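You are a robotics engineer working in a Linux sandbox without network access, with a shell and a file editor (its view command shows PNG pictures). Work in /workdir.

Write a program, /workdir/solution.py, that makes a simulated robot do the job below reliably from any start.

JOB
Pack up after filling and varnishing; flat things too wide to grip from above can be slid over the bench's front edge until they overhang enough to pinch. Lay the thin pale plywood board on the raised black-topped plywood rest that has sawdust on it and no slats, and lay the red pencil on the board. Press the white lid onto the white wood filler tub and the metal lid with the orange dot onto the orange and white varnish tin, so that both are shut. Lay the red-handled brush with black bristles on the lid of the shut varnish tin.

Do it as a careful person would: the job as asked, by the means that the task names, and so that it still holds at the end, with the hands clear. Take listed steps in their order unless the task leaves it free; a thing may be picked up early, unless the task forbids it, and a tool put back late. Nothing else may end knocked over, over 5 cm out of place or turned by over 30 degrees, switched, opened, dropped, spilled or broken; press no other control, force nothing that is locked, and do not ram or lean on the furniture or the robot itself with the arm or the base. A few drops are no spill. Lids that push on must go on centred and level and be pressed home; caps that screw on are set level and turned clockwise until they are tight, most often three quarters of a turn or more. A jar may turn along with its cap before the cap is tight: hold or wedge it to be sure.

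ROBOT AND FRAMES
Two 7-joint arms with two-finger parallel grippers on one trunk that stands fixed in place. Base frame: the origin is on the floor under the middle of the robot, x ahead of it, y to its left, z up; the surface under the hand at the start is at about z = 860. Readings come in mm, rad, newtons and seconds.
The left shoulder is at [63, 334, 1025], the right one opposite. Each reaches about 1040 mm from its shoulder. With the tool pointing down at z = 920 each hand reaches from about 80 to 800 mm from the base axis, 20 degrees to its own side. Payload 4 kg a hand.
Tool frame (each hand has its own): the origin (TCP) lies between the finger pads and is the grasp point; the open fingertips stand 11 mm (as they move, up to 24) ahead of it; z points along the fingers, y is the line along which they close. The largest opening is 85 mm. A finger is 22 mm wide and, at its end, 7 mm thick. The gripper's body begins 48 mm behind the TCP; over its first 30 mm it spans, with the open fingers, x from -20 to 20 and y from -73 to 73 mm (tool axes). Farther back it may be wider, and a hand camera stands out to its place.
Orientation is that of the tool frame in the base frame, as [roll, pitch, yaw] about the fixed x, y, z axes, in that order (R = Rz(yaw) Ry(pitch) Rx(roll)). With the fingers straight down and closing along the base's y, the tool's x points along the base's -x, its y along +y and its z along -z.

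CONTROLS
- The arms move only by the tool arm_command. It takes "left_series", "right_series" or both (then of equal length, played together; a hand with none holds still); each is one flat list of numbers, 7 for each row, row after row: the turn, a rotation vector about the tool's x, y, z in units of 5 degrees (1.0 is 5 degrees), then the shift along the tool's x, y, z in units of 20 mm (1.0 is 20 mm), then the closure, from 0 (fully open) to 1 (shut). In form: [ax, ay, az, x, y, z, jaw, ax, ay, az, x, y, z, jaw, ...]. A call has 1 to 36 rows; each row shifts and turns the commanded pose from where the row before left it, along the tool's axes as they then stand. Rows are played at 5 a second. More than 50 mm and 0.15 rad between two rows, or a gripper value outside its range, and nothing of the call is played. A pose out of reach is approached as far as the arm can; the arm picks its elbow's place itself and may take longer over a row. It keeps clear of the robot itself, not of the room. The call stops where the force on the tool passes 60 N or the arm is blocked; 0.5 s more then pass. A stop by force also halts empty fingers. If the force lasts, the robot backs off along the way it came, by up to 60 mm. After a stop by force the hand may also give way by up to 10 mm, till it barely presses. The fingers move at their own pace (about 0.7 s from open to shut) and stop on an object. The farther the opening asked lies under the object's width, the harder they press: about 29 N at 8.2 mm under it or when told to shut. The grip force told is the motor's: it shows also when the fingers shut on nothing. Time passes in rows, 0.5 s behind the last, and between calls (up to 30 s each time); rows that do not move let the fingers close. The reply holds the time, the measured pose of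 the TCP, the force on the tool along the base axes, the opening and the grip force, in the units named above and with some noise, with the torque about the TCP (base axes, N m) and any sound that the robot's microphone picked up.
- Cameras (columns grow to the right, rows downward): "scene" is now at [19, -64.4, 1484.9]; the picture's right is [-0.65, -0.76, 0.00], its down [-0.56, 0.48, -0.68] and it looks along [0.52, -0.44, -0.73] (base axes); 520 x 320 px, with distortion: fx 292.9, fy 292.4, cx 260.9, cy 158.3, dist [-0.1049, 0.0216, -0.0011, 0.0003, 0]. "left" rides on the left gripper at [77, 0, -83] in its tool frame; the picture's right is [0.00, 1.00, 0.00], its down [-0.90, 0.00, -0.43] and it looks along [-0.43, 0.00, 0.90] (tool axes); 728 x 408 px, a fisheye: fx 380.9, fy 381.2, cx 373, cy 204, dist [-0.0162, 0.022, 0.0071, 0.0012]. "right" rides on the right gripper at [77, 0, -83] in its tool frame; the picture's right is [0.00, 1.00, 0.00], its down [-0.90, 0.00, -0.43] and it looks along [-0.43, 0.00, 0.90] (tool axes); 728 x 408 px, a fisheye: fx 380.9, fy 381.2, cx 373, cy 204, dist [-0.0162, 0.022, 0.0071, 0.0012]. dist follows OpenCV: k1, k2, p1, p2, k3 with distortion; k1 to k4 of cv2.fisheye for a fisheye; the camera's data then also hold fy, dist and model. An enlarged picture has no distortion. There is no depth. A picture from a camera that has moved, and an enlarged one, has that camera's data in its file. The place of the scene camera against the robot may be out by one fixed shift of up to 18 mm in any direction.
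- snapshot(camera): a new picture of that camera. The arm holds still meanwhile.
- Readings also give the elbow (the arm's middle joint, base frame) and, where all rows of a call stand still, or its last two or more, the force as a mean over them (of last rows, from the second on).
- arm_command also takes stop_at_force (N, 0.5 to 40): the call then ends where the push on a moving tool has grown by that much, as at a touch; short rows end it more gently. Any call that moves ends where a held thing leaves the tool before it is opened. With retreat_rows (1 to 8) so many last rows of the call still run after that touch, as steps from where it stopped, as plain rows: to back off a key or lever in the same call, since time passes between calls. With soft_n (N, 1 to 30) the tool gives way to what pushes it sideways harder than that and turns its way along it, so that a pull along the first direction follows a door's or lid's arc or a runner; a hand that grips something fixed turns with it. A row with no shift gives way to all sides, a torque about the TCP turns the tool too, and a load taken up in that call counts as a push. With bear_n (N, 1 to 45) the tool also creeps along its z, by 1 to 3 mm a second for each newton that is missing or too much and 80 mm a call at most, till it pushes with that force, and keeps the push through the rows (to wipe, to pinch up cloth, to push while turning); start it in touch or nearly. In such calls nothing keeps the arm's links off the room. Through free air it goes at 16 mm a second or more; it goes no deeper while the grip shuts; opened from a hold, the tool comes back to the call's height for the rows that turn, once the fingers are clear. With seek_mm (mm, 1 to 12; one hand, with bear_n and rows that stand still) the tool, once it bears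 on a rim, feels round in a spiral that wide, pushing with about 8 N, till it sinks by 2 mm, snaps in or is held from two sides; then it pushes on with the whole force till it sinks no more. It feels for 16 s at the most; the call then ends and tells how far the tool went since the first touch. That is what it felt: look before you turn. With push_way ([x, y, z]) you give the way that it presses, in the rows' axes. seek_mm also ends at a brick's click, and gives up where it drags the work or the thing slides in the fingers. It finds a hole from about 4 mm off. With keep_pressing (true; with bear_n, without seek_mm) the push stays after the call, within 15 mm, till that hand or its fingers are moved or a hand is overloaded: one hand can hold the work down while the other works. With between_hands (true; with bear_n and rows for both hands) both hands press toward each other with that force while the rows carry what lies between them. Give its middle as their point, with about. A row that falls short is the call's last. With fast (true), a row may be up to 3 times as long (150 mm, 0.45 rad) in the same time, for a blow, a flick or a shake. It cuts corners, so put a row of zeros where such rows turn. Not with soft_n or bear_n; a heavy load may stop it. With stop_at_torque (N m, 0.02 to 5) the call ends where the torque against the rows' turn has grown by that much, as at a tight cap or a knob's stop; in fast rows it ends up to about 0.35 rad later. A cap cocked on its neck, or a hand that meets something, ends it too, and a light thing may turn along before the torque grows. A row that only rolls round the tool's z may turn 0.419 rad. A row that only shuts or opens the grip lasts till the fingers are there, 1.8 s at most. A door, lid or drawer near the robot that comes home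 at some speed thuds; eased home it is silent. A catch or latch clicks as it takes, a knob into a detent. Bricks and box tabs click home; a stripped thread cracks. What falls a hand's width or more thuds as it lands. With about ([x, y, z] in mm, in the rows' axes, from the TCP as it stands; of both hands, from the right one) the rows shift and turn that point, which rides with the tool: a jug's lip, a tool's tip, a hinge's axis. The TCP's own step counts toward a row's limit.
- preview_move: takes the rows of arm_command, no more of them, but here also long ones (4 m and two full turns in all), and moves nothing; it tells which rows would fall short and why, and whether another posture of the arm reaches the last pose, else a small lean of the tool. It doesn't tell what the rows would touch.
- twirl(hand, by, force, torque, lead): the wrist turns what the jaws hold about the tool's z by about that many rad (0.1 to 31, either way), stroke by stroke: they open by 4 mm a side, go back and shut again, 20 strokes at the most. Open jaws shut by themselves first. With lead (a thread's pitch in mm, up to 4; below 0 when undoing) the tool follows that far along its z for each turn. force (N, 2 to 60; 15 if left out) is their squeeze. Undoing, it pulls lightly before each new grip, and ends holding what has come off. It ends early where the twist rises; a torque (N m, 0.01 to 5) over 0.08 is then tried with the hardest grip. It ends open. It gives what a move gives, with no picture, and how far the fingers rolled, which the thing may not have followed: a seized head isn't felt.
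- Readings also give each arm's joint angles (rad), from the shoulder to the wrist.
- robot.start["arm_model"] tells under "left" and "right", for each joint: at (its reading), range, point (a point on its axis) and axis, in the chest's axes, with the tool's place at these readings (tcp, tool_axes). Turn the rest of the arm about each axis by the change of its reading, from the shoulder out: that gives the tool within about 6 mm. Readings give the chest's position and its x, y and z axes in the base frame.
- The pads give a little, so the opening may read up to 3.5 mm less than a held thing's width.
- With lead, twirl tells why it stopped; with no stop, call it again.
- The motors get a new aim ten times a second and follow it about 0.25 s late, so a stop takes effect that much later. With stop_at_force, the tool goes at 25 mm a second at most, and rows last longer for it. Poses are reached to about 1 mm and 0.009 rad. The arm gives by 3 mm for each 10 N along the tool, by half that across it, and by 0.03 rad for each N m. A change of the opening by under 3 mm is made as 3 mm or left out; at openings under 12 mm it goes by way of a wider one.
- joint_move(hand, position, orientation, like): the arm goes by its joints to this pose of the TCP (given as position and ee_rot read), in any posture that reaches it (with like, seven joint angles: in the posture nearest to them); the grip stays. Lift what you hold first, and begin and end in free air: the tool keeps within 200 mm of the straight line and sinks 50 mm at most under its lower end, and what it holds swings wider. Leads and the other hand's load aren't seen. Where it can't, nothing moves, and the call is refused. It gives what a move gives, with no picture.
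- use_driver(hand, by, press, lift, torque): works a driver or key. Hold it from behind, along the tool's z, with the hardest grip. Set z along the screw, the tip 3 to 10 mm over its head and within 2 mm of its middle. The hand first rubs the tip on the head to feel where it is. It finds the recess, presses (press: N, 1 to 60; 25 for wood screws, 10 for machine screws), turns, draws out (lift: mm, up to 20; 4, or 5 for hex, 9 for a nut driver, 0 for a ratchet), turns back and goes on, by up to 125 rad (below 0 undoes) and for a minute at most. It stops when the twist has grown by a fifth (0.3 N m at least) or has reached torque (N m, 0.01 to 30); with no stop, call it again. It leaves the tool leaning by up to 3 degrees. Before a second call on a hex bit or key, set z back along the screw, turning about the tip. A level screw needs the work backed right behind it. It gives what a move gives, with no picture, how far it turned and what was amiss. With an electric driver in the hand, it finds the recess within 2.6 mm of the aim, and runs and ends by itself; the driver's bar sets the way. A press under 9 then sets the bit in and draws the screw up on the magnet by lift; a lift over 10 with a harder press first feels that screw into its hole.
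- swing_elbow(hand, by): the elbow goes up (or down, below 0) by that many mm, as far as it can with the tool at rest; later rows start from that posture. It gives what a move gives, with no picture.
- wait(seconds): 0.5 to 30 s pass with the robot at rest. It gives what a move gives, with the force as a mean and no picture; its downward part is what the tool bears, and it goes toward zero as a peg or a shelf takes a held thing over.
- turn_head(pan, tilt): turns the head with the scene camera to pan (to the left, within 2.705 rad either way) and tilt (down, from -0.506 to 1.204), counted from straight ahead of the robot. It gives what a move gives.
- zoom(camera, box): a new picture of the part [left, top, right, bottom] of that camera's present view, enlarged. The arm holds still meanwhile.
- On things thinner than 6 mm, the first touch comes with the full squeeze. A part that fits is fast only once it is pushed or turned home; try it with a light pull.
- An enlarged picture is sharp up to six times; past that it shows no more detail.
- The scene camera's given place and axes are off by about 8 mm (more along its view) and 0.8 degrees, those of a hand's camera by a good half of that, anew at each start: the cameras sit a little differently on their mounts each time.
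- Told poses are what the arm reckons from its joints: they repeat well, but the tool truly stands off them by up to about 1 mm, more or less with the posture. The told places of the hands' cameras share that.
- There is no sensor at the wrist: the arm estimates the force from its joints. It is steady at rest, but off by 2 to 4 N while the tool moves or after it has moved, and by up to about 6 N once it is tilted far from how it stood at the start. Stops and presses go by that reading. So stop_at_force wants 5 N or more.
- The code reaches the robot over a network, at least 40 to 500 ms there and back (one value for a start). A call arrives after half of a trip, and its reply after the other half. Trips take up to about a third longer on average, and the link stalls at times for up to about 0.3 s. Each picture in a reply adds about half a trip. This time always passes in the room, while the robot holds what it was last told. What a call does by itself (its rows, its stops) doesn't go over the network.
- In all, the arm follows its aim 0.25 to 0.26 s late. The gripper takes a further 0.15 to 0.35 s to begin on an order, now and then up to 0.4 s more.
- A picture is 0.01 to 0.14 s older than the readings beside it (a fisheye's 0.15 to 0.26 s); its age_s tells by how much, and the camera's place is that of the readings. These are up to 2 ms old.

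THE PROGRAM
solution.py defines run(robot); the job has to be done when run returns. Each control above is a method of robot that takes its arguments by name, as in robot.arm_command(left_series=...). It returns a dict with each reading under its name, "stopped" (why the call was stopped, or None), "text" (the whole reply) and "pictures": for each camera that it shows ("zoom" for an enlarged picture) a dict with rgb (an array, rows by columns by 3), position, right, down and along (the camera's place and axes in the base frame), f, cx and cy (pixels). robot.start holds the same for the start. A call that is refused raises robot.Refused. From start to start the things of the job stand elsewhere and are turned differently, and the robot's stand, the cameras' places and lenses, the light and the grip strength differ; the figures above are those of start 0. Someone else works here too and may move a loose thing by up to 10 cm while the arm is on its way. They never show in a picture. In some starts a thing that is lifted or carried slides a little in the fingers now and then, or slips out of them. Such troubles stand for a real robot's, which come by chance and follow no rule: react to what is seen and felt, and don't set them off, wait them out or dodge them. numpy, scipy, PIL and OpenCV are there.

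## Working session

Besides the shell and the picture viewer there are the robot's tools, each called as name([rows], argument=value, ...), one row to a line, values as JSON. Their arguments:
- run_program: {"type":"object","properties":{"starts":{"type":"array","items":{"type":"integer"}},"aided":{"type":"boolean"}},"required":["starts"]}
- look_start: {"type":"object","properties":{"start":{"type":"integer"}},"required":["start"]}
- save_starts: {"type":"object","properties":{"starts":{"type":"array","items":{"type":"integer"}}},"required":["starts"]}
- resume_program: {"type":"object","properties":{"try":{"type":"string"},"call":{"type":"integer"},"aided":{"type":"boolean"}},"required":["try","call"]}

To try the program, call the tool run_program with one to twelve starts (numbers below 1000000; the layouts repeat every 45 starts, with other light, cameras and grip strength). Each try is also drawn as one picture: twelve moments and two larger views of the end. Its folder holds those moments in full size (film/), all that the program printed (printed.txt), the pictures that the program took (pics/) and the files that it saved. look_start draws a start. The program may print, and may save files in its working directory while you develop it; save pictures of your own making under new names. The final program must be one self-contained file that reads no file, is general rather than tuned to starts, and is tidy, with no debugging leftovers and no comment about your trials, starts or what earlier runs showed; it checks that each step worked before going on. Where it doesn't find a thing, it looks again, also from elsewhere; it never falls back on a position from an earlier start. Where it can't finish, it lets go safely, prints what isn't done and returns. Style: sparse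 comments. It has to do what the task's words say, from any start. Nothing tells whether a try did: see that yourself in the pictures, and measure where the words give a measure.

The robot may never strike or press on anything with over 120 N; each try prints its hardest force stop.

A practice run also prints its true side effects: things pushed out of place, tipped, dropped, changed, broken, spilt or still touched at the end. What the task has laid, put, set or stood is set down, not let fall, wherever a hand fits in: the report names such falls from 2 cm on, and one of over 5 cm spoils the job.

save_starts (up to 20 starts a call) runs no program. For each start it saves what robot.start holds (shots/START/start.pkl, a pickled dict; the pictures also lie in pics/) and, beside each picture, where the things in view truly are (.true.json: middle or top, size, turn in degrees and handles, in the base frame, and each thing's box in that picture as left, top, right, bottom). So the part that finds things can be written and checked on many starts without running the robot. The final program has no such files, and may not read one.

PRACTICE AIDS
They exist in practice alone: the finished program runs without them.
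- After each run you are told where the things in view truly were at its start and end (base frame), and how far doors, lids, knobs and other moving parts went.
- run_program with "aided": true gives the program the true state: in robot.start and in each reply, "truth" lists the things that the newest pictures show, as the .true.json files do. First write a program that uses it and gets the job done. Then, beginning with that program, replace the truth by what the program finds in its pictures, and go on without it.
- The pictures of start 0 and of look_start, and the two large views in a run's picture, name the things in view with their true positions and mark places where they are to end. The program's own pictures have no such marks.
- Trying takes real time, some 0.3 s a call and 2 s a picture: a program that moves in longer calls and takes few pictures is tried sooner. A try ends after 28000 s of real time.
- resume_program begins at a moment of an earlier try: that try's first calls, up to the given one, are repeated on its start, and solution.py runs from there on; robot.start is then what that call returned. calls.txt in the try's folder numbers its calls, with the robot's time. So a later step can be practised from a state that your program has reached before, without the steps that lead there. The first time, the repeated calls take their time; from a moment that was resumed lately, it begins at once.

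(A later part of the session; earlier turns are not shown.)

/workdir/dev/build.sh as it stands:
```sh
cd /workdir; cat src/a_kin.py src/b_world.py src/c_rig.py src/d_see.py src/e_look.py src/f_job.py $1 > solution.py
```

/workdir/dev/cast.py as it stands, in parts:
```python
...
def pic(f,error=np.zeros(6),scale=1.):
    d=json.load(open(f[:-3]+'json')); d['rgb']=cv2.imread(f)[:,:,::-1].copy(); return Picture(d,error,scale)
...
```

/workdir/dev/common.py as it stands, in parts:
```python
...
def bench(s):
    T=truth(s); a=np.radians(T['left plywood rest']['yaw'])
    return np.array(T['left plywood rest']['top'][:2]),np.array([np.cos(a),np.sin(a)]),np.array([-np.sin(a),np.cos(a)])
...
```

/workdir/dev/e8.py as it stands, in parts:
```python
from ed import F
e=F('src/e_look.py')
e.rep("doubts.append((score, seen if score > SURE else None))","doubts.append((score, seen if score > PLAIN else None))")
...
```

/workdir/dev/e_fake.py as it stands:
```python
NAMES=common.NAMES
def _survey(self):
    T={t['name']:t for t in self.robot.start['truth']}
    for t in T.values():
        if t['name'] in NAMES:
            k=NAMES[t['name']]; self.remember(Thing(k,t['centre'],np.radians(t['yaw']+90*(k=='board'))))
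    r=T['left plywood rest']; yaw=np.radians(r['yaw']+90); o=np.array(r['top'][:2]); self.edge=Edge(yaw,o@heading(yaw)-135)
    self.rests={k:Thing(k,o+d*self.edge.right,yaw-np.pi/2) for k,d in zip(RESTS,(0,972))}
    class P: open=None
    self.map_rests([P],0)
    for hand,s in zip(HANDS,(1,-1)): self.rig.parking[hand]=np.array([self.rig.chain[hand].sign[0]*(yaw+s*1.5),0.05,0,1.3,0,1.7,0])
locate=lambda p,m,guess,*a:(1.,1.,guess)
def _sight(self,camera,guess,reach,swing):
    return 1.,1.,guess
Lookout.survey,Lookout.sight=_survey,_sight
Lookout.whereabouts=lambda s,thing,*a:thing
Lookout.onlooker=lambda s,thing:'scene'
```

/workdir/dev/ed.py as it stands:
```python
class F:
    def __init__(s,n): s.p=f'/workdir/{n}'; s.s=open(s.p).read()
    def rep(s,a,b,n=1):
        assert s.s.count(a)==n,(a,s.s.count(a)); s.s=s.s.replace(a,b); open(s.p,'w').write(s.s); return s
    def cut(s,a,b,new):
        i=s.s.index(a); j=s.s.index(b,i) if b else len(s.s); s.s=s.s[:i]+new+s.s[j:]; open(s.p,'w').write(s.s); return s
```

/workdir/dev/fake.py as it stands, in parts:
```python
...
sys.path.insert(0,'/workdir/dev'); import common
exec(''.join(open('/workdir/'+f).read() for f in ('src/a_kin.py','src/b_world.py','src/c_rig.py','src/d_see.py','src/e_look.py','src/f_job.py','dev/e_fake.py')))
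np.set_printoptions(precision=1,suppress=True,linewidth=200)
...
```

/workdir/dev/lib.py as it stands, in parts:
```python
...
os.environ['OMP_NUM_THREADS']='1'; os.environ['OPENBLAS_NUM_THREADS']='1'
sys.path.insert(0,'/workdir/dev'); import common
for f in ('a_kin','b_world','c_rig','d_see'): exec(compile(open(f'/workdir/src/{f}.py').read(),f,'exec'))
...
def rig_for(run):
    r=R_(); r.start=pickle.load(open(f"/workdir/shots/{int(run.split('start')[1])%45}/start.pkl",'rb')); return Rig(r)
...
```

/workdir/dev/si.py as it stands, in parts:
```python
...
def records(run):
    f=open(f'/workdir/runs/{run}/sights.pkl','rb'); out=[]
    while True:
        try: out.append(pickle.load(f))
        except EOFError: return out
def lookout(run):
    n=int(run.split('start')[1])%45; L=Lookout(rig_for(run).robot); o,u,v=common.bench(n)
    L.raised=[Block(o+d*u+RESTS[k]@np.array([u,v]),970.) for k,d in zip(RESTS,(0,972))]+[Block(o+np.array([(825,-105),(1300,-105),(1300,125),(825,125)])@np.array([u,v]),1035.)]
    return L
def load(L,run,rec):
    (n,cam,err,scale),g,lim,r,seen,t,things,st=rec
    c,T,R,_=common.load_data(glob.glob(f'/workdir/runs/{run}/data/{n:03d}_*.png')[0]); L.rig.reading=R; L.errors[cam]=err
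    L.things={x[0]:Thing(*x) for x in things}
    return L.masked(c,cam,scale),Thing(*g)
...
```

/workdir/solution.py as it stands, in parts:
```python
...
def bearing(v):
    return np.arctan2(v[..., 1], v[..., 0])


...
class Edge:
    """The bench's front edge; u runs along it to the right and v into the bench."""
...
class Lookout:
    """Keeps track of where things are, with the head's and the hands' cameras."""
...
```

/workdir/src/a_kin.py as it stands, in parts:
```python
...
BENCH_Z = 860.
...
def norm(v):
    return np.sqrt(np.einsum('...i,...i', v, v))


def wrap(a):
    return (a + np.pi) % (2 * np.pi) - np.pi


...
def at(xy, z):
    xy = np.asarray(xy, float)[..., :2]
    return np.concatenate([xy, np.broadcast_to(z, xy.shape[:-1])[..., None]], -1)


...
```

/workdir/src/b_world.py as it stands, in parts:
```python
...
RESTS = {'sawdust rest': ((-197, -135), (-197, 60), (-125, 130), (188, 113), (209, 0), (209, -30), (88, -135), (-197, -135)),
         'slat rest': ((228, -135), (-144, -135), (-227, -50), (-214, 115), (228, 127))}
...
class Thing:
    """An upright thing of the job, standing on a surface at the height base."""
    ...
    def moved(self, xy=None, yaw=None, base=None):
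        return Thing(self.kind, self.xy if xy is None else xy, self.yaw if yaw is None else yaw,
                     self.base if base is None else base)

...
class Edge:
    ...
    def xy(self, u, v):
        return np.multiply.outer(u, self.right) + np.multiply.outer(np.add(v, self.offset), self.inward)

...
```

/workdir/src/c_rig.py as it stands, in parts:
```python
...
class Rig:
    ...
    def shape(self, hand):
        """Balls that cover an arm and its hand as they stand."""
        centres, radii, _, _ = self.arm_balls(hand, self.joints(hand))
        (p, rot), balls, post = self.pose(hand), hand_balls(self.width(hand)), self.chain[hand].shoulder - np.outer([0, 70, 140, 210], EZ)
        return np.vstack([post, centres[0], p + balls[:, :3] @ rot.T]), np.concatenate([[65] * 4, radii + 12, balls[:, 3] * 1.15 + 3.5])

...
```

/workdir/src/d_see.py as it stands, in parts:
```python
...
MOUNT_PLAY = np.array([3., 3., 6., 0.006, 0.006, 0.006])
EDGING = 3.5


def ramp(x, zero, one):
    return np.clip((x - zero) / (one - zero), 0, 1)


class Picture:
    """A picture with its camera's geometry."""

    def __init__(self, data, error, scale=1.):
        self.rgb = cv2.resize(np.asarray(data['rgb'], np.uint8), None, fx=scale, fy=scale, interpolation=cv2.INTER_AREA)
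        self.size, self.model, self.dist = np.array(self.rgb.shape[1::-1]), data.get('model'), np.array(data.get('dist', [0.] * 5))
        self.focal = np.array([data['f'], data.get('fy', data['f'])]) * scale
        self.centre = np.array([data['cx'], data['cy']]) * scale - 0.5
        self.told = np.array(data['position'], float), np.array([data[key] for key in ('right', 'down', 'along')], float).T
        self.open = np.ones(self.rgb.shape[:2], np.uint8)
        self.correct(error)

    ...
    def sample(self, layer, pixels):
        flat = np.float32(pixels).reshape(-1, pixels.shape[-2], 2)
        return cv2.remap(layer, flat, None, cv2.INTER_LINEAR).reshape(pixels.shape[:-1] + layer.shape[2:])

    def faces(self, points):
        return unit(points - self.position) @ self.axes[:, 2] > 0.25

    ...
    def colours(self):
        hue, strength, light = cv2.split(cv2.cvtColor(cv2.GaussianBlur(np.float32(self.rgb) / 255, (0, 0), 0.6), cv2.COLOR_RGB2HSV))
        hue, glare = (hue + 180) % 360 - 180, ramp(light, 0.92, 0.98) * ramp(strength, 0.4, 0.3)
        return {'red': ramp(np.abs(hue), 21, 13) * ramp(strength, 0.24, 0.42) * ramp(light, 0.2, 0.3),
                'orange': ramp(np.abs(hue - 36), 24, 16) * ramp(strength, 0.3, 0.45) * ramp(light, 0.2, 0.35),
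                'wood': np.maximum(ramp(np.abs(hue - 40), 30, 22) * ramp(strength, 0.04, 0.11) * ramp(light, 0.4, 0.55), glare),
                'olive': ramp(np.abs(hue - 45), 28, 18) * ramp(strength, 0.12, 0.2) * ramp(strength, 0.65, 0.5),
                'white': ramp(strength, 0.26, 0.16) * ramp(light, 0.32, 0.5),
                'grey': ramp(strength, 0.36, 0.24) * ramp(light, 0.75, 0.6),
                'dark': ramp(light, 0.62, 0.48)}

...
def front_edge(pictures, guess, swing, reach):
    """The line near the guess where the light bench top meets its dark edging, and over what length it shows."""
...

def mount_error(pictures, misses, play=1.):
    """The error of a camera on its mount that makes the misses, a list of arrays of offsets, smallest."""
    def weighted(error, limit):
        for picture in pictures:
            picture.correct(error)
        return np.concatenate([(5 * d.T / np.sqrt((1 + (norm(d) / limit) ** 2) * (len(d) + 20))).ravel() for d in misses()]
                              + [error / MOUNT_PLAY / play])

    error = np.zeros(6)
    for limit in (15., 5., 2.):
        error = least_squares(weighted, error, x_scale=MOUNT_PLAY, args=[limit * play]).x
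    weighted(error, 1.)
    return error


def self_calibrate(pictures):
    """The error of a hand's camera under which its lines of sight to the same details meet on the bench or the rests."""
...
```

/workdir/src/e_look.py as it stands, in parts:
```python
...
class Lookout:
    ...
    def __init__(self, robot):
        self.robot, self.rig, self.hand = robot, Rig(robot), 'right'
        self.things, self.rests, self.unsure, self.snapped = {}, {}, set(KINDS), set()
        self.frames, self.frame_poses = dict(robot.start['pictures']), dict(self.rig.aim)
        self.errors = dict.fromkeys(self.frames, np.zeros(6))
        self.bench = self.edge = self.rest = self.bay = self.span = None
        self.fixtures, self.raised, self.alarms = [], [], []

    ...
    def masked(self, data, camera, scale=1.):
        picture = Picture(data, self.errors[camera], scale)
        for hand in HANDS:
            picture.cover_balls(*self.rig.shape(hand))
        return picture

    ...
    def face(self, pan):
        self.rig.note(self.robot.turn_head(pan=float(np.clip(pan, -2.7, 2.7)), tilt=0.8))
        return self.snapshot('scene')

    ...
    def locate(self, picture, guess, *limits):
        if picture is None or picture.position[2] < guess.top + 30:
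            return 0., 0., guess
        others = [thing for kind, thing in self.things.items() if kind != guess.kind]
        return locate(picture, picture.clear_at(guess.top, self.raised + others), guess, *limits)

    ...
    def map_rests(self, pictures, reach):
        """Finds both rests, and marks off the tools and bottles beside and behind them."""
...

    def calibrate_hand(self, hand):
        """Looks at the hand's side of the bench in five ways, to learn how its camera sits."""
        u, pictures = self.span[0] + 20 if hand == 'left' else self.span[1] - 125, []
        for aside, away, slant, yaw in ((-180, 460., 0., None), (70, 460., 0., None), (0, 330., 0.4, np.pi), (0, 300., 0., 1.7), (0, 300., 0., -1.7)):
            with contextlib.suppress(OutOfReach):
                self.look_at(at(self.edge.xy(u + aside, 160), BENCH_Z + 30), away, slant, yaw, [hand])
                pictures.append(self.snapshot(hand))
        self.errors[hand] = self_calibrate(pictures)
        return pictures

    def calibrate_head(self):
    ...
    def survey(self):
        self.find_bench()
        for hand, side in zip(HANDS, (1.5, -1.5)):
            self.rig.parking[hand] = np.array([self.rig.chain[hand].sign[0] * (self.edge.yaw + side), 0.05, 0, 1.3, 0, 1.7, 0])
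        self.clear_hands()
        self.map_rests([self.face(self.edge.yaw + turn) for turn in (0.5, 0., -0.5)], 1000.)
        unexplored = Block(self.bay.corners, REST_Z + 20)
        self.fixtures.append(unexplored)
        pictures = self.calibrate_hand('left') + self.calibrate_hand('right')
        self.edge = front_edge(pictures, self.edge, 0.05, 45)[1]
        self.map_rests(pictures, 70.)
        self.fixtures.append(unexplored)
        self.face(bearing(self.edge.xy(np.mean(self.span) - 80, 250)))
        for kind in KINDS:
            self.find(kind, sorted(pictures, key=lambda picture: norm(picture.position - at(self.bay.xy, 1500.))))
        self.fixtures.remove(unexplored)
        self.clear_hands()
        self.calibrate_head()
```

View /tmp/m.png

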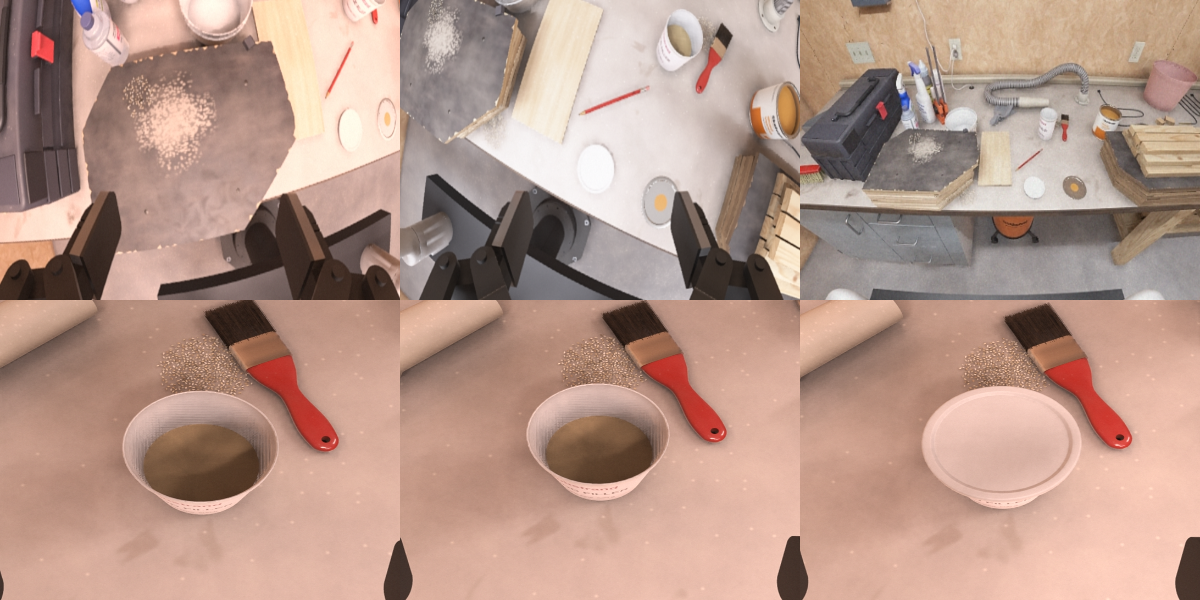

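```bash
cd /workdir; cat > /tmp/e.py <<'E'
import sys; sys.path.insert(0,'/workdir/dev')
from ed import F
F('src/d_see.py').rep("EDGING = 3.5\n","EDGING = 3.5\nBENCH_TINT = np.array([1.04, 0.99, 0.97])\n")\
.rep("def __init__(self, data, error, scale=1.):","def __init__(self, data, error, scale=1., gains=1.):")\
.rep("        self.open = np.ones(self.rgb.shape[:2], np.uint8)\n","        self.open, self.gains = np.ones(self.rgb.shape[:2], np.uint8), gains\n")\
.rep("""        hue, strength, light = cv2.split(cv2.cvtColor(cv2.GaussianBlur(np.float32(self.rgb) / 255, (0, 0), 0.6), cv2.COLOR_RGB2HSV))
""","""        balanced = np.float32(ramp(self.rgb * self.gains, 0, 255))
        hue, strength, light = cv2.split(cv2.cvtColor(cv2.GaussianBlur(balanced, (0, 0), 0.6), cv2.COLOR_RGB2HSV))
""")\
.rep("def mount_error(",'''def white_balance(pictures, points):
    """The gains that undo a camera's colour cast, going by these points of the bench top."""
    shown = np.zeros((0, 3))
    for picture in pictures:
        pixels = picture.pixels(points)
        shown = np.vstack([shown, picture.sample(picture.rgb, pixels)[(picture.sample(picture.open, pixels) > 0) & picture.faces(points)]])
    shown = shown[(shown.max(1) > 90) & (shown.max(1) < 250)]
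    cast = np.median(shown / shown.mean(1, keepdims=True), 0) / BENCH_TINT if len(shown) > 50 else np.ones(3)
    gains = cast.max() / cast
    for picture in pictures:
        picture.gains = gains
    return gains


def mount_error(''')
F('src/e_look.py').rep("        self.errors = dict.fromkeys(self.frames, np.zeros(6))\n","        self.errors, self.gains = dict.fromkeys(self.frames, np.zeros(6)), dict.fromkeys(self.frames, 1.)\n")\
.rep("picture = Picture(data, self.errors[camera], scale)","picture = Picture(data, self.errors[camera], scale, self.gains[camera])")\
.rep("    def calibrate_hand(self, hand):",'''    def balanced(self, camera, pictures):
        u, v = np.meshgrid(np.linspace(*self.span or (-600, 600), 40), np.linspace(20, 400, 30))
        self.gains[camera] = white_balance(pictures, at(self.edge.xy(u, v), BENCH_Z))
        return pictures

    def calibrate_hand(self, hand):''')\
.rep("""        self.errors[hand] = self_calibrate(pictures)
        return pictures
""","""        self.errors[hand] = self_calibrate(pictures)
        return self.balanced(hand, pictures)
""")\
.rep("self.map_rests([self.face(self.edge.yaw + turn) for turn in (0.5, 0., -0.5)], 1000.)","self.map_rests(self.balanced('scene', [self.face(self.edge.yaw + turn) for turn in (0.5, 0., -0.5)]), 1000.)")
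E
python /tmp/e.py; cat dev/lib.py; cat dev/sv.py; sed -n 100,173p src/b_world.py
```

```text
import sys,os,pickle,time,glob
os.environ['OMP_NUM_THREADS']='1'; os.environ['OPENBLAS_NUM_THREADS']='1'
sys.path.insert(0,'/workdir/dev'); import common
for f in ('a_kin','b_world','c_rig','d_see'): exec(compile(open(f'/workdir/src/{f}.py').read(),f,'exec'))
np.set_printoptions(precision=1,suppress=True,linewidth=200); cv2.setNumThreads(1)
class R_: pass
def rig_for(run):
    r=R_(); r.start=pickle.load(open(f"/workdir/shots/{int(run.split('start')[1])%45}/start.pkl",'rb')); return Rig(r)
def pic(rig,c,R,err=np.zeros(6)):
    p=Picture(c,err); rig.reading=R
    for h in HANDS: p.cover_balls(*rig.shape(h))
    return p
def true_thing(k,t):
    b=t['foot_top_z'][0]
    return Thing(k,t['centre'],np.radians((t.get('yaw') or 0)+90*(k=='board')),b)
RUNS=sorted(os.path.basename(d) for d in glob.glob('/workdir/runs/018_*'))
# sv.py 020_46/272 ... -> /tmp/m.png (truth green, found red)
from si import *
tiles=[]
for a in sys.argv[1:]:
    run,n=a.split('/'); run=run.replace('_','_start'); L=lookout(run); rec=[r for r in records(run) if r[0][0]==int(n)][0]
    p,g=load(L,run,rec); s,sh,x=L.locate(p,g,*rec[2]); mask=p.clear_at(g.top,L.raised+[t for k,t in L.things.items() if k!=g.kind])
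    im=np.where(mask[...,None]>0,p.rgb,p.rgb//4*3+np.uint8([0,45,0])).copy()
    for t,col in ((g.moved(rec[5]['centre']) if rec[5] else g,(0,200,0)),(x,(255,0,0))):
        for q in p.pixels(at(t.outline(),t.top)): cv2.circle(im,tuple(np.int32(q)),1,col,-1)
    k=300/max(im.shape[:2]); im=cv2.resize(im,None,fx=k,fy=k,interpolation=cv2.INTER_AREA); T=np.zeros((300,300,3),np.uint8); T[:im.shape[0],:im.shape[1]]=im
    cv2.putText(T,f'{a} {s:.2f} {sh:.2f}',(3,14),0,.5,(0,0,255),1); tiles.append(T)
n=min(5,len(tiles)); tiles+=[0*tiles[0]]*(-len(tiles)%n)
cv2.imwrite('/tmp/m.png',np.vstack([np.hstack(tiles[i:i+n]) for i in range(0,len(tiles),n)])[:,:,::-1])
    return nearest


class Edge:
    """The bench's front edge; u runs along it to the right and v into the bench."""

    def __init__(self, yaw, offset):
        self.yaw, self.offset = yaw, offset
        self.inward = heading(yaw)
        self.right = -perp(self.inward)

    def u(self, xy):
        return xy[..., :2] @ self.right

    def v(self, xy):
        return xy[..., :2] @ self.inward - self.offset

    def xy(self, u, v):
        return np.multiply.outer(u, self.right) + np.multiply.outer(np.add(v, self.offset), self.inward)

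    def block(self, u0, u1, v0, v1, top):
        return Block(self.xy([u0, u1, u1, u0], [v0, v0, v1, v1]), top)


def tip_length(opening):
    return np.interp(opening, [0, 20, 40, 60, 85], [24.3, 24.5, 22.9, 19.2, 11.3])


def hand_balls(opening):
    """The gripper and its cameras as balls (x, y, z, radius) in the tool frame."""
    tip, half, share = tip_length(opening), opening / 2, opening / 85
    knuckle, root = np.array([26 + half, tip - 51]), np.array([55 + 7 * share, -63 - 24 * share])
    quarter = [(7.5, half + 3.5, tip - 3.5, 3.8), (4.5, half + 7, tip - 16, 7.5), (4.5, half + 7, tip - 31, 7.5),
               (11, half + 8, tip - 46, 8.5), (6, *knuckle, 9), (6, *(knuckle + root) / 2, 9), (6, *root, 9),
               (11, 12 + half / 2, -56, 9), (16, 16, -118, 15)]
    balls = [(x * a, y * b, z, r) for x, y, z, r in quarter for a in (1, -1) for b in (1, -1)]
    for s in (1, -1):
        balls += [(0, 20 * s, -88, 19), (-47, 9 * s, -93, 14), (-47, 9 * s, -108, 14), (66, 30 * s, -153, 18)]
    return np.array(balls + [(80, 0, -98, 21), (66, 0, -153, 18), (0, 0, -150, 38), (0, 0, -195, 38)])


def between(a, b, step, turn):
    """Poses from just after a up to b."""
    swing = Rotation.from_matrix(a[1].T @ b[1]).as_rotvec()
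    count = max(1, int(np.ceil(max(norm(b[0] - a[0]) / step, norm(swing) / turn))))
    shares = np.arange(1, count + 1) / count
    turns = a[1] @ spin(unit(swing), norm(swing) * shares)
    return [(a[0] + (b[0] - a[0]) * s, rot) for s, rot in zip(shares, turns)]


def dense(poses, step=25., turn=0.12):
    return poses[:1] + [pose for a, b in zip(poses, poses[1:]) for pose in between(a, b, step, turn)]


def shifted(pose, by):
    return pose[0] + by, pose[1]


def sweep_gap(poses, balls, solids):
    """The least clearance of balls that ride with the tool along these poses."""
    p, rot = (np.array(x) for x in zip(*dense(poses, 10., 0.06)))
    points = p[:, None] + balls[:, :3] @ rot.transpose(0, 2, 1)
    return (distance(points, solids) - balls[:, 3]).min()


def load_balls(thing, pose):
    points = (at(np.vstack([thing.outline(), thing.xy]), thing.middle[2]) - pose[0]) @ pose[1]
    return np.hstack([points, np.full((len(points), 1), thing.height / 2)])


def carried(pose, thing, goal):
    """Where the tool is once the thing it holds at this pose has been brought to the goal."""
    turn = spin(EZ, goal.yaw - thing.yaw)
    return goal.middle + turn @ (pose[0] - thing.middle), turn @ pose[1]
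```

```bash
cd /workdir; md5sum solution.py; grep -n "gains\|balanced" src/*.py; cat dev/common.py; cat dev/fake.py | head -80
```

```text
081bed3345b03a16c83cc2dd1b32c45d  solution.py
src/d_see.py:16:    def __init__(self, data, error, scale=1., gains=1.):
src/d_see.py:22:        self.open, self.gains = np.ones(self.rgb.shape[:2], np.uint8), gains
src/d_see.py:80:        balanced = np.float32(ramp(self.rgb * self.gains, 0, 255))
src/d_see.py:81:        hue, strength, light = cv2.split(cv2.cvtColor(cv2.GaussianBlur(balanced, (0, 0), 0.6), cv2.COLOR_RGB2HSV))
src/d_see.py:249:    """The gains that undo a camera's colour cast, going by these points of the bench top."""
src/d_see.py:256:    gains = cast.max() / cast
src/d_see.py:258:        picture.gains = gains
src/d_see.py:259:    return gains
src/e_look.py:21:        self.errors, self.gains = dict.fromkeys(self.frames, np.zeros(6)), dict.fromkeys(self.frames, 1.)
src/e_look.py:38:        picture = Picture(data, self.errors[camera], scale, self.gains[camera])
src/e_look.py:232:    def balanced(self, camera, pictures):
src/e_look.py:234:        self.gains[camera] = white_balance(pictures, at(self.edge.xy(u, v), BENCH_Z))
src/e_look.py:245:        return self.balanced(hand, pictures)
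src/e_look.py:261:        self.map_rests(self.balanced('scene', [self.face(self.edge.yaw + turn) for turn in (0.5, 0., -0.5)]), 1000.)
import json,pickle,numpy as np,cv2
def load_pic(base):
    c=json.load(open(base+'.json'))
    for k in ['position','right','down','along','dist']:
        if k in c: c[k]=np.array(c[k],float)
    c['rgb']=cv2.imread(base+'.png')[:,:,::-1].copy()
    return c
def truth(s):
    T={}
    for c in ['scene','left','right']:
        for t in json.load(open(f'/workdir/shots/{s}/pics/000_{c}.true.json'))['things']: T[t['name']]=t
    return T
def bench(s):
    T=truth(s); a=np.radians(T['left plywood rest']['yaw'])
    return np.array(T['left plywood rest']['top'][:2]),np.array([np.cos(a),np.sin(a)]),np.array([-np.sin(a),np.cos(a)])
def project(c,P):
    d=P-c['position']; x=d@c['right']; y=d@c['down']; z=d@c['along']
    m=c.get('model')
    if m=='fisheye':
        r=np.hypot(x,y)+1e-9; th=np.arctan2(r,z); k=c['dist']; t2=th*th
        td=th*(1+t2*(k[0]+t2*(k[1]+t2*(k[2]+t2*k[3])))); a=x/r*td; b=y/r*td
    else:
        ok=z>1; z=np.maximum(z,1); a=x/z;b=y/z
        if m=='radial':
            k=c['dist']; r2=a*a+b*b; g=1+r2*(k[0]+r2*(k[1]+r2*k[4]))
            a,b=a*g+2*k[2]*a*b+k[3]*(r2+2*a*a),b*g+k[2]*(r2+2*b*b)+2*k[3]*a*b
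        a=np.where(ok,a,1e3)
    return np.stack([c['f']*a+c['cx'],c.get('fy',c['f'])*b+c['cy']],-1)
def ortho(c,B,z,u0,u1,v0,v1,res):
    o,u,v=B
    U,V=np.meshgrid(np.arange(u0,u1,res),np.arange(v1,v0,-res))
    P=np.dstack([o[0]+U*u[0]+V*v[0],o[1]+U*u[1]+V*v[1],np.full(U.shape,z)])
    q=project(c,P).astype(np.float32)
    return cv2.remap(c['rgb'],q[...,0],q[...,1],cv2.INTER_LINEAR)
import glob
NAMES={'plywood shim':'board','wood filler tub':'tub','wood varnish tin':'tin','glue brush':'brush','lid':'metal lid','pencil':'pencil','filler tub lid':'white lid'}
def load_data(f):
    c,T,R,stack=pickle.load(open(f[:-4]+'.pkl','rb'))
    c=dict(c); c['rgb']=cv2.imread(f[:-4]+'.png')[:,:,::-1].copy()
    for k in ['position','right','down','along','dist']:
        if k in c: c[k]=np.array(c[k],float)
    return c,{NAMES.get(t['name'],t['name']):t for t in T or []},R,stack
def load_run(run):
    acc={}; out=[]
    n=int(run.split('start')[1])%45
    for k,t in truth(n).items(): acc[NAMES.get(k,k)]=t
    if 'white lid' not in acc:
        o,u,v=bench(n); acc['white lid']={'centre':[*(o+430*u-50*v),865],'yaw':0,'foot_top_z':[860,870],'tilt':0}
    for f in sorted(glob.glob(f'/workdir/runs/{run}/data/*.png')):
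        c,T,R,st=load_data(f); acc={**acc,**T}; out.append((f.split('/')[-1][:-4],c,acc,set(T),R,st))
    return out
# offline kinematic run of the planner: python dev/fake.py starts...
import sys,pickle,time,os
os.environ['OMP_NUM_THREADS']='1'; os.environ['OPENBLAS_NUM_THREADS']='1'
sys.path.insert(0,'/workdir/dev'); import common
exec(''.join(open('/workdir/'+f).read() for f in ('src/a_kin.py','src/b_world.py','src/c_rig.py','src/d_see.py','src/e_look.py','src/f_job.py','dev/e_fake.py')))
np.set_printoptions(precision=1,suppress=True,linewidth=200)
class R:
    Refused=KeyError
def _set(rig,h,q):
    _,_,tcp,tool=rig.chain[h].forward(q); r=rig.reading=dict(rig.reading)
    r[h+'_joint angles']=q; r[h+'_position']=tcp[0]
    with warnings.catch_warnings():
        warnings.simplefilter('ignore'); r[h+'_ee_rot']=Rotation.from_matrix(tool[0]).as_euler('xyz')
def hop(s,h,q):
    _set(s,h,q); s.aim[h]=s.pose(h); ST['hops']+=1; return True
def play(s,h,poses,step=35.,turn=.11,still=0,**o):
    q=s.joints(h)[None]
    for p,rot in dense([s.aim[h]]+poses):
        for _ in range(2):
            q=s.chain[h].approach(q,p,rot)[0]
    _set(s,h,q[0]); s.reading[h+'_gripper_width']=s.opening[h]
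    if poses: s.aim[h]=poses[-1]
    s.heard='snap'
def touch(s,h,by,force=5.):
    s.play(h,[shifted(s.aim[h],by-unit(by)*min(8,norm(by)/2))]); return True
Rig.hop,Rig.play,Rig.touch,Rig.reaches=hop,play,touch,lambda *a:True
Job.close_on=lambda s,plan,a,b:setattr(s,'carrying',plan)
_b=Lookout.begin
def begin(s,options):
    who=sys._getframe(1).f_code.co_name; h0=ST['hops']
    try: p=_b(s,options)
    except OutOfReach: ST['log'].append(who[:5].upper()+'!'); raise
    if who!='look_at' or p.cost>1: ST['log'].append(f"{who[:4]}:{p.hand[0]}{p.cost:.1f}"+(f"/{np.degrees(np.arccos(-p.poses[0][1][2,2])):.0f}" if who[:4] in('pick','pres','drag','cent') else f"/{np.degrees(wrap(bearing(p.poses[0][1][:,2])-s.edge.yaw)):.0f}" if who[:4]=='reac' else '')+(f'w{p.width}' if who[:4]=='pick' else ''))
    if who[:4]=='reac':
        pts=s.rig.chain[p.hand].forward(p.posture)[0][0]; ST['log'][-1]+=f"e{pts[3,0]/100:.0f}"
    if V: print(ST['log'][-1] if who!='look_at' else 'look '+p.hand,p.posture,ST['hops']-h0)
    return p
Lookout.begin=begin
def let_go(s): raise Trouble('FAKE STOP '+repr(sys.exc_info()[1]))
Job.let_go=let_go
if os.environ.get('LOGGED'):
    os.chdir('/tmp'); exec(open('/workdir/dev/z_log.py').read()); run=_run
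V=len(sys.argv)==2
for n in map(int,sys.argv[1:]):
    ST={'hops':0,'log':[]}; r=R(); r.start=pickle.load(open(f'/workdir/shots/{n}/start.pkl','rb')); T=common.truth(n)
    if 'filler tub lid' not in T:
        o,u,v=common.bench(n); T['filler tub lid']={'name':'filler tub lid','centre':o+430*u-50*v,'yaw':0,'foot_top_z':[860,870]}
    r.start['truth']=list(T.values()); t=time.process_time()
    run(r); print(n,f"{time.process_time()-t:.0f}s h{ST['hops']}",' '.join(x for x in ST['log'][:30] if V or not (x[:4] in('drag','pres') and float(x[6:9])<0.8)),flush=True)
```

```bash
cd /workdir/dev; cat > wb.py <<'E'
from cast import *
import si
def gains(run,cam):
    o,u,v=common.bench(int(run.split('start')[1])%45); span=(210,744) if cam!='scene' else (-200,1000)
    U,V=np.meshgrid(np.linspace(*span,40),np.linspace(-115,265,30)); P=at(o+U[...,None]*u+V[...,None]*v,860.)
    fs=[f for f in sorted(glob.glob(f'/workdir/runs/{run}/pics/*_{cam}.png')) if '/000_' not in f][slice(0,5) if cam!='scene' else slice(1,4)]
    return white_balance([pic(f) for f in fs],P)
def both(run):
    L=lookout(run); G={c:gains(run,c) for c in ('left','right','scene')}; out=[]
    for rec in records(run):
        if rec[2][0]>200 or rec[5] is None or 'calibrate_head' in rec[7][-1]: continue
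        r=[]
        for gs in (dict.fromkeys(G,1.),G):
            L.gains=gs; p,g=load(L,run,rec); s,sh,x=L.locate(p,g,*rec[2]); t=g.moved(rec[5]['centre']); r+=[s,norm(x.xy-t.xy)]
        if norm(t.xy-g.xy)<rec[2][0]+3 and abs(rec[5]['centre'][2]-g.middle[2])<15 and sh>.3: out.append((g.kind+'^'*int(g.base>900),*r,f'{run[:3]}_{run[9:]}/{rec[0][0]}'))
    return out
if __name__=='__main__':
    run='030_start233'; g=gains(run,'left'); print(np.round(g,2).tolist())
    for n,kind,base in ((288,'tub',860),(325,'tub',860),(405,'white lid',968),(416,'white lid',968)):
        for gs in (1.,g):
            d=json.load(open(f'/workdir/runs/{run}/pics/{n}_zoom.json')); sc=min(1,1.6*270/d['f'])
            p=pic(f'/workdir/runs/{run}/pics/{n}_zoom.png',scale=sc); p.gains=gs
            s,sh,x=locate(p,p.open,Thing(kind,(725,-240),0,base),40.,.5); print(n,kind,round(s,2),round(sh,2),x.xy)
    runs=sorted(os.path.basename(d) for a in sys.argv[1:] for d in glob.glob(f'/workdir/runs/{a}*'))
    A=sum(Pool(2).map(both,runs),[])
    for k in sorted({a[0] for a in A}):
        B=[a for a in A if a[0]==k]; X=np.array([a[1:5] for a in B]); d=X[:,2]-X[:,0]
        print(f'{k:12} n{len(B)} old p5 {np.percentile(X[:,0],5):.2f} med {np.median(X[:,0]):.2f} new p5 {np.percentile(X[:,2],5):.2f} med {np.median(X[:,2]):.2f} worst change {d.min():.2f} {B[d.argmin()][5]} best {d.max():.2f} err95 {np.percentile(X[:,1],95):.1f} {np.percentile(X[:,3],95):.1f}')
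E
time python wb.py 028 029
```

```text
[1.0, 1.19, 1.3]
288 tub 0.33 1.0 [ 731.8 -236.8]
288 tub 0.53 1.0 [ 729.8 -240. ]
325 tub 0.34 1.0 [ 730.5 -240.8]
325 tub 0.58 1.0 [ 730.5 -240.8]
405 white lid 0.07 1.0 [ 734.  -238.8]
405 white lid 0.82 1.0 [ 735.2 -243.2]
416 white lid 0.12 1.0 [ 736.5 -242.8]
416 white lid 0.83 1.0 [ 736.5 -242.8]
board        n166 old p5 0.52 med 0.79 new p5 0.53 med 0.81 worst change 0.00 028_189/115 best 0.12 err95 4.1 4.1
board^       n286 old p5 0.54 med 0.82 new p5 0.70 med 0.84 worst change -0.01 029_220/167 best 0.47 err95 8.0 7.8
brush        n239 old p5 0.61 med 0.77 new p5 0.61 med 0.77 worst change -0.09 028_195/451 best 0.03 err95 4.7 4.7
brush^       n55 old p5 0.34 med 0.66 new p5 0.34 med 0.68 worst change -0.01 028_208/492 best 0.07 err95 14.6 14.6
metal lid    n234 old p5 0.63 med 0.83 new p5 0.63 med 0.84 worst change -0.09 028_192/365 best 0.10 err95 3.4 3.4
metal lid^   n163 old p5 0.45 med 0.75 new p5 0.45 med 0.76 worst change -0.07 029_184/398 best 0.13 err95 5.1 5.1
pencil       n160 old p5 0.64 med 0.85 new p5 0.64 med 0.85 worst change -0.09 028_192/184 best 0.05 err95 9.4 9.5
pencil^      n113 old p5 0.59 med 0.84 new p5 0.59 med 0.83 worst change -0.03 029_181/181 best 0.03 err95 16.5 17.4
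tin          n167 old p5 0.68 med 0.82 new p5 0.68 med 0.82 worst change 0.00 028_186/82 best 0.00 err95 6.7 6.7
tub          n151 old p5 0.61 med 0.76 new p5 0.63 med 0.77 worst change -0.08 029_221/508 best 0.11 err95 4.1 4.1
white lid    n259 old p5 0.73 med 0.87 new p5 0.74 med 0.87 worst change 0.00 028_186/71 best 0.01 err95 3.3 3.3
white lid^   n158 old p5 0.35 med 0.79 new p5 0.37 med 0.79 worst change -0.03 029_218/286 best 0.11 err95 11.0 10.7
real	5m26.621s
user	10m2.971s
sys	0m17.727s
```

```bash
cd /workdir/dev; cat > wb2.py <<'E'
from wb import *
def rests(run):
    o,u,v=common.bench(int(run.split('start')[1])%45); out=[]
    fs=[f for f in sorted(glob.glob(f'/workdir/runs/{run}/pics/*_scene.png')) if '/000_' not in f][1:4]
    for bal in (0,1):
        L=Lookout(rig_for(run).robot); L.edge=Edge(bearing(v),o@v-135); P=[pic(f) for f in fs]
        L.map_rests(L.balanced('scene',P) if bal else P,1000.)
        out+=[norm(L.rests['sawdust rest'].xy-o),norm(L.rests['slat rest'].xy-o-972*u)]
    return run,np.round(out).tolist(),np.round(L.gains['scene'],2).tolist()
for r in Pool(2).map(rests,sorted(os.path.basename(d) for d in glob.glob('/workdir/runs/030*'))): print(*r)
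E
time python wb2.py; cd ..; sh dev/build.sh; python -m pyflakes solution.py 2>&1 | head; python -c "import solution"; python dev/fake.py 16 17; cp solution.py dev/solution_031.py; md5sum solution.py
```

```text
030_start229 [20.0, 18.0, 20.0, 18.0] [1.03, 1.02, 1.0]
030_start230 [966.0, 12.0, 966.0, 12.0] [1.02, 1.01, 1.0]
030_start231 [10.0, 5.0, 10.0, 5.0] [1.0, 1.06, 1.07]
030_start232 [16.0, 17.0, 16.0, 17.0] [1.0, 1.04, 1.06]
030_start233 [11.0, 21.0, 11.0, 21.0] [1.0, 1.01, 1.03]
030_start234 [11.0, 10.0, 11.0, 10.0] [1.02, 1.0, 1.03]
030_start235 [14.0, 10.0, 14.0, 10.0] [1.08, 1.04, 1.0]
030_start236 [8.0, 10.0, 8.0, 10.0] [1.07, 1.02, 1.0]
030_start237 [14.0, 11.0, 14.0, 11.0] [1.0, 1.03, 1.02]
030_start238 [11.0, 3.0, 11.0, 3.0] [1.0, 1.03, 1.03]
030_start239 [14.0, 22.0, 14.0, 22.0] [1.0, 1.02, 1.02]
030_start240 [1.0, 8.0, 1.0, 8.0] [1.0, 1.02, 1.04]
python3.13: No module named pyflakes
16 14s h65 reac:r0.6/0e1 pick:l0.3/17w8 reac:l0.5/10e1 cent:l0.2/90 reac:l0.4/-10e1 cent:l0.1/62 pick:r1.0/32w39
17 37s h71 reac:r0.5/0e1 pick:l0.9/46w8 reac:l0.5/10e1 cent:l0.2/90 reac:r1.4/-40e2 cent:r0.4/62 PICK_! PICK_! pick:r0.5/46w39
d350d62d03bc277b315bca4e1b46653d  solution.py
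real	0m12.376s
user	0m22.650s
sys	0m0.916s
```

```bash
cd /workdir; python -c "
import cv2
a=cv2.imread('runs/030_start230/film.png'); print(a.shape); import glob; print(cv2.imread(glob.glob('runs/030_start230/film/11_*')[0]).shape)"; tail -30 runs/030_start230/calls.txt
```

```text
(1000, 1280, 3)
(400, 640, 3)
431 791.0 s zoom
432 792.9 s arm_command
433 795.0 s arm_command
434 796.0 s arm_command
435 796.2 s zoom
436 798.0 s arm_command
437 799.3 s arm_command
438 803.7 s arm_command
439 803.9 s zoom
440 804.4 s zoom
441 804.7 s zoom
442 805.7 s arm_command
443 813.0 s arm_command
444 814.8 s arm_command
445 816.4 s arm_command
446 818.7 s joint_move
447 818.9 s preview_move
448 820.5 s arm_command
449 820.7 s zoom
450 821.3 s zoom
451 821.6 s zoom
452 822.8 s joint_move
453 822.9 s preview_move
454 823.1 s zoom
455 823.5 s zoom
456 827.4 s joint_move
457 831.0 s joint_move
458 833.7 s joint_move
459 836.3 s joint_move
460 838.8 s joint_move
```

```bash
cd /workdir/dev; ls ../runs/030_start230/pics/*scene.png; cat > wb3.py <<'E'
from wb import *
def rests(run):
    o,u,v=common.bench(int(run.split('start')[1])%45); out=[]
    fs=[f for f in sorted(glob.glob(f'/workdir/runs/{run}/pics/*_scene.png')) if '/000_' not in f]
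    L=Lookout(rig_for(run).robot); p0=pic(fs[0]); 
    L.edge=front_edge([p0],Edge(bearing(p0.axes[:,2]),420.),.6,220)[1]
    if abs(wrap(L.edge.yaw-bearing(v)))>.1 or abs(L.edge.offset-(o@v-135))>40: L.edge=Edge(bearing(v),o@v-135)
    P=L.balanced('scene',[pic(f) for f in fs[1:4]]); edge=L.edge
    for kind,t in zip(RESTS,(o,o+972*u)):
        g=Thing(kind,edge.xy(0,135),edge.yaw-np.pi/2); row=[]
        for near in (True,False):
            R=[locate(p,p.open,g,1000.,0.,lambda xy:(np.abs(edge.v(xy)-150)<50)&((norm(xy-t)<45) if near else (norm(xy-t)>90))) for p in P]
            s,sh,x=max(R,key=lambda r:r[0]*r[1]); row+=[f'{s:.2f}*{sh:.2f}={s*sh:.2f}@{norm(x.xy-t):.0f}']
        out.append(' vs '.join(row))
    return run,*out,round(float(edge.u(o))),round(float(edge.u(o+972*u)))
for r in Pool(2).map(rests,sorted(os.path.basename(d) for a in sys.argv[1:] for d in glob.glob(f'/workdir/runs/{a}*'))): print(*r,sep=' | ')
E
time python wb3.py 027 028 029 030
```

```text
../runs/030_start230/pics/000_scene.png
../runs/030_start230/pics/002_scene.png
../runs/030_start230/pics/011_scene.png
../runs/030_start230/pics/013_scene.png
../runs/030_start230/pics/015_scene.png
../runs/030_start230/pics/072_scene.png
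027_start138 | 0.52*1.00=0.52@19 vs 0.27*1.00=0.27@950 | 0.50*1.00=0.50@16 vs 0.21*1.00=0.21@589 | -378 | 594
027_start139 | 0.56*1.00=0.56@8 vs 0.21*1.00=0.21@86 | 0.53*1.00=0.53@4 vs 0.21*1.00=0.21@943 | -333 | 639
027_start142 | 0.62*1.00=0.62@15 vs 0.34*0.74=0.25@912 | 0.58*1.00=0.58@35 vs 0.21*1.00=0.21@603 | -331 | 641
027_start143 | 0.63*1.00=0.63@12 vs 0.22*1.00=0.22@88 | 0.51*1.00=0.51@13 vs 0.26*1.00=0.26@79 | -276 | 696
027_start152 | 0.57*1.00=0.57@4 vs 0.24*1.00=0.24@958 | 0.53*1.00=0.53@6 vs 0.23*1.00=0.23@88 | -371 | 601
027_start154 | 0.60*1.00=0.60@22 vs 0.27*1.00=0.27@79 | 0.56*1.00=0.56@13 vs 0.27*1.00=0.27@96 | -336 | 636
027_start155 | 0.60*1.00=0.60@5 vs 0.39*0.57=0.22@937 | 0.54*1.00=0.54@1 vs 0.25*1.00=0.25@83 | -284 | 688
027_start159 | 0.55*1.00=0.55@8 vs 0.25*0.84=0.21@985 | 0.54*1.00=0.54@18 vs 0.28*1.00=0.28@89 | -374 | 597
027_start162 | 0.55*1.00=0.55@28 vs 0.37*0.56=0.21@973 | 0.49*1.00=0.49@36 vs 0.21*1.00=0.21@606 | -327 | 645
027_start165 | 0.59*1.00=0.59@16 vs 0.23*1.00=0.23@90 | 0.55*1.00=0.55@24 vs 0.28*1.00=0.28@100 | -274 | 698
027_start172 | 0.51*1.00=0.51@19 vs 0.22*1.00=0.22@84 | 0.48*1.00=0.48@11 vs 0.22*1.00=0.22@604 | -330 | 642
027_start179 | 0.54*1.00=0.54@29 vs 0.29*0.97=0.28@97 | 0.10*1.00=0.10@39 vs 0.24*1.00=0.24@1444 | -380 | 592
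028_start186 | 0.54*1.00=0.54@12 vs 0.28*1.00=0.28@97 | 0.57*1.00=0.57@26 vs 0.18*1.00=0.18@884 | -338 | 634
028_start189 | 0.54*1.00=0.54@7 vs 0.35*0.75=0.26@980 | 0.50*1.00=0.50@8 vs 0.24*1.00=0.24@626 | -378 | 594
028_start190 | 0.58*1.00=0.58@13 vs 0.31*0.80=0.25@1018 | 0.52*1.00=0.52@13 vs 0.27*1.00=0.27@80 | -382 | 590
028_start192 | 0.48*1.00=0.48@16 vs 0.24*1.00=0.24@975 | 0.46*1.00=0.46@17 vs 0.24*1.00=0.24@961 | -279 | 693
028_start193 | 0.37*1.00=0.37@16 vs 0.21*1.00=0.21@1039 | 0.46*1.00=0.46@5 vs 0.23*1.00=0.23@636 | -333 | 639
028_start194 | 0.51*1.00=0.51@15 vs 0.25*1.00=0.25@1003 | 0.54*1.00=0.54@21 vs 0.26*1.00=0.26@84 | -379 | 593
028_start195 | 0.55*1.00=0.55@16 vs 0.28*1.00=0.28@952 | 0.52*1.00=0.52@26 vs 0.24*1.00=0.24@101 | -339 | 632
028_start196 | 0.55*1.00=0.55@19 vs 0.31*0.87=0.27@1012 | 0.54*1.00=0.54@24 vs 0.22*1.00=0.22@642 | -379 | 593
028_start208 | 0.56*1.00=0.56@14 vs 0.37*0.57=0.21@947 | 0.59*1.00=0.59@17 vs 0.31*1.00=0.31@1426 | -326 | 646
028_start209 | 0.58*1.00=0.58@13 vs 0.23*1.00=0.23@940 | 0.60*1.00=0.60@29 vs 0.21*1.00=0.21@615 | -377 | 595
028_start211 | 0.58*1.00=0.58@31 vs 0.31*1.00=0.31@78 | 0.53*1.00=0.53@30 vs 0.29*1.00=0.29@104 | -280 | 692
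028_start212 | 0.58*1.00=0.58@27 vs 0.25*1.00=0.25@1036 | 0.51*1.00=0.51@15 vs 0.28*1.00=0.28@1436 | -323 | 649
029_start181 | 0.58*1.00=0.58@11 vs 0.24*1.00=0.24@86 | 0.53*1.00=0.53@19 vs 0.23*1.00=0.23@94 | -326 | 646
029_start182 | 0.51*1.00=0.51@10 vs 0.24*1.00=0.24@973 | 0.49*1.00=0.49@13 vs 0.23*1.00=0.23@947 | -279 | 693
029_start184 | 0.58*1.00=0.58@13 vs 0.38*0.57=0.22@930 | 0.53*1.00=0.53@20 vs 0.29*1.00=0.29@80 | -325 | 647
029_start207 | 0.58*1.00=0.58@15 vs 0.22*1.00=0.22@81 | 0.54*1.00=0.54@26 vs 0.22*1.00=0.22@627 | -329 | 643
029_start213 | 0.54*1.00=0.54@11 vs 0.31*0.82=0.26@963 | 0.49*1.00=0.49@9 vs 0.25*1.00=0.25@640 | -338 | 634
029_start215 | 0.58*1.00=0.58@5 vs 0.39*0.62=0.24@960 | 0.58*1.00=0.58@20 vs 0.21*1.00=0.21@91 | -325 | 647
029_start218 | 0.57*1.00=0.57@26 vs 0.35*0.59=0.21@971 | 0.56*1.00=0.56@33 vs 0.25*1.00=0.25@92 | -284 | 688
029_start219 | 0.56*1.00=0.56@9 vs 0.27*1.00=0.27@85 | 0.58*1.00=0.58@15 vs 0.26*1.00=0.26@953 | -283 | 689
029_start220 | 0.57*1.00=0.57@2 vs 0.26*1.00=0.26@1029 | 0.52*1.00=0.52@17 vs 0.37*1.00=0.37@1439 | -333 | 639
029_start221 | 0.59*1.00=0.59@13 vs 0.27*1.00=0.27@943 | 0.52*1.00=0.52@29 vs 0.27*1.00=0.27@106 | -284 | 688
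029_start222 | 0.57*1.00=0.57@13 vs 0.31*0.70=0.22@983 | 0.46*1.00=0.46@15 vs 0.28*1.00=0.28@90 | -330 | 642
029_start223 | 0.56*0.95=0.53@28 vs 0.38*0.56=0.21@947 | 0.58*1.00=0.58@16 vs 0.20*1.00=0.20@848 | -374 | 598
030_start229 | 0.58*1.00=0.58@20 vs 0.24*1.00=0.24@471 | 0.52*1.00=0.52@18 vs 0.34*1.00=0.34@126 | -335 | 637
030_start230 | 0.38*0.57=0.22@19 vs 0.23*1.00=0.23@972 | 0.54*1.00=0.54@12 vs 0.22*1.00=0.22@590 | -340 | 631
030_start231 | 0.56*1.00=0.56@10 vs 0.28*0.77=0.22@1039 | 0.52*1.00=0.52@5 vs 0.19*1.00=0.19@615 | -326 | 646
030_start232 | 0.60*1.00=0.60@5 vs 0.23*1.00=0.23@83 | 0.54*1.00=0.54@17 vs 0.27*1.00=0.27@82 | -320 | 652
030_start233 | 0.60*1.00=0.60@10 vs 0.21*1.00=0.21@88 | 0.51*1.00=0.51@21 vs 0.26*1.00=0.26@96 | -279 | 693
030_start234 | 0.58*1.00=0.58@11 vs 0.25*1.00=0.25@80 | 0.52*1.00=0.52@10 vs 0.22*1.00=0.22@636 | -383 | 588
030_start235 | 0.58*1.00=0.58@14 vs 0.25*0.82=0.20@967 | 0.51*1.00=0.51@24 vs 0.22*1.00=0.22@593 | -378 | 594
030_start236 | 0.56*1.00=0.56@9 vs 0.24*1.00=0.24@964 | 0.54*1.00=0.54@9 vs 0.23*1.00=0.23@611 | -334 | 638
030_start237 | 0.61*1.00=0.61@14 vs 0.22*1.00=0.22@82 | 0.58*1.00=0.58@12 vs 0.24*1.00=0.24@949 | -277 | 695
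030_start238 | 0.55*1.00=0.55@10 vs 0.24*1.00=0.24@84 | 0.57*1.00=0.57@2 vs 0.23*1.00=0.23@937 | -328 | 644
030_start239 | 0.57*0.98=0.57@14 vs 0.36*0.62=0.22@945 | 0.54*1.00=0.54@21 vs 0.24*1.00=0.24@606 | -381 | 591
030_start240 | 0.59*1.00=0.59@1 vs 0.24*1.00=0.24@957 | 0.53*1.00=0.53@7 vs 0.23*1.00=0.23@951 | -327 | 645
real	0m54.651s
user	1m40.954s
sys	0m4.638s
```

```bash
cd /workdir; cat > /tmp/m.py <<'E'
import cv2,numpy as np,glob
rows=[np.hstack([cv2.imread(f) for f in sorted(glob.glob(f'/workdir/runs/{r}/pics/*_scene.png'))[2:5]]) for r in ('030_start230','027_start179','028_start193')]
cv2.imwrite('/tmp/m.png',np.vstack(rows))
E
python /tmp/m.py; head -30 runs/030_start230/calls.txt; sed -n 1,400p src/c_rig.py | grep -n "def park" -A32
```

```text
1 1.1 s turn_head
2 1.3 s snapshot
3 5.3 s joint_move
4 8.1 s joint_move
5 10.8 s joint_move
6 13.3 s joint_move
7 16.0 s joint_move
8 17.5 s turn_head
9 17.7 s snapshot
10 19.3 s turn_head
11 19.5 s snapshot
12 21.1 s turn_head
13 21.3 s snapshot
14 25.6 s joint_move
15 28.5 s joint_move
16 28.7 s preview_move
17 28.9 s snapshot
18 30.9 s joint_move
19 31.1 s preview_move
20 31.3 s snapshot
21 34.4 s joint_move
22 34.5 s preview_move
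23 34.7 s snapshot
24 37.2 s joint_move
25 39.7 s joint_move
26 39.9 s preview_move
27 40.1 s snapshot
28 42.7 s joint_move
29 45.1 s joint_move
30 47.4 s joint_move
261:    def park(self, hand, solids):
262-        if np.abs(self.joints(hand) - self.parking[hand])[:6].max() > 0.3:
263-            self.travel(hand, np.append(self.parking[hand][:6], np.clip(self.joints(hand)[6], -2.6, 2.6)), solids)
264-
265-    def begin(self, options, solids):
266-        """Brings a hand to the first pose of the best option that the arm confirms it can follow."""
267-        for option in itertools.islice(self.choose(options, solids), 6):
268-            self.park(HANDS[option.hand == 'left'], solids)
269-            try:
270-                self.travel(option.hand, option.posture, solids)
271-            except OutOfReach:
272-                continue
273-            if self.reaches(option.hand, option.poses):
274-                self.grip(option.hand, option.opening)
275-                return option
276-        raise OutOfReach('no arm reaches there')
```

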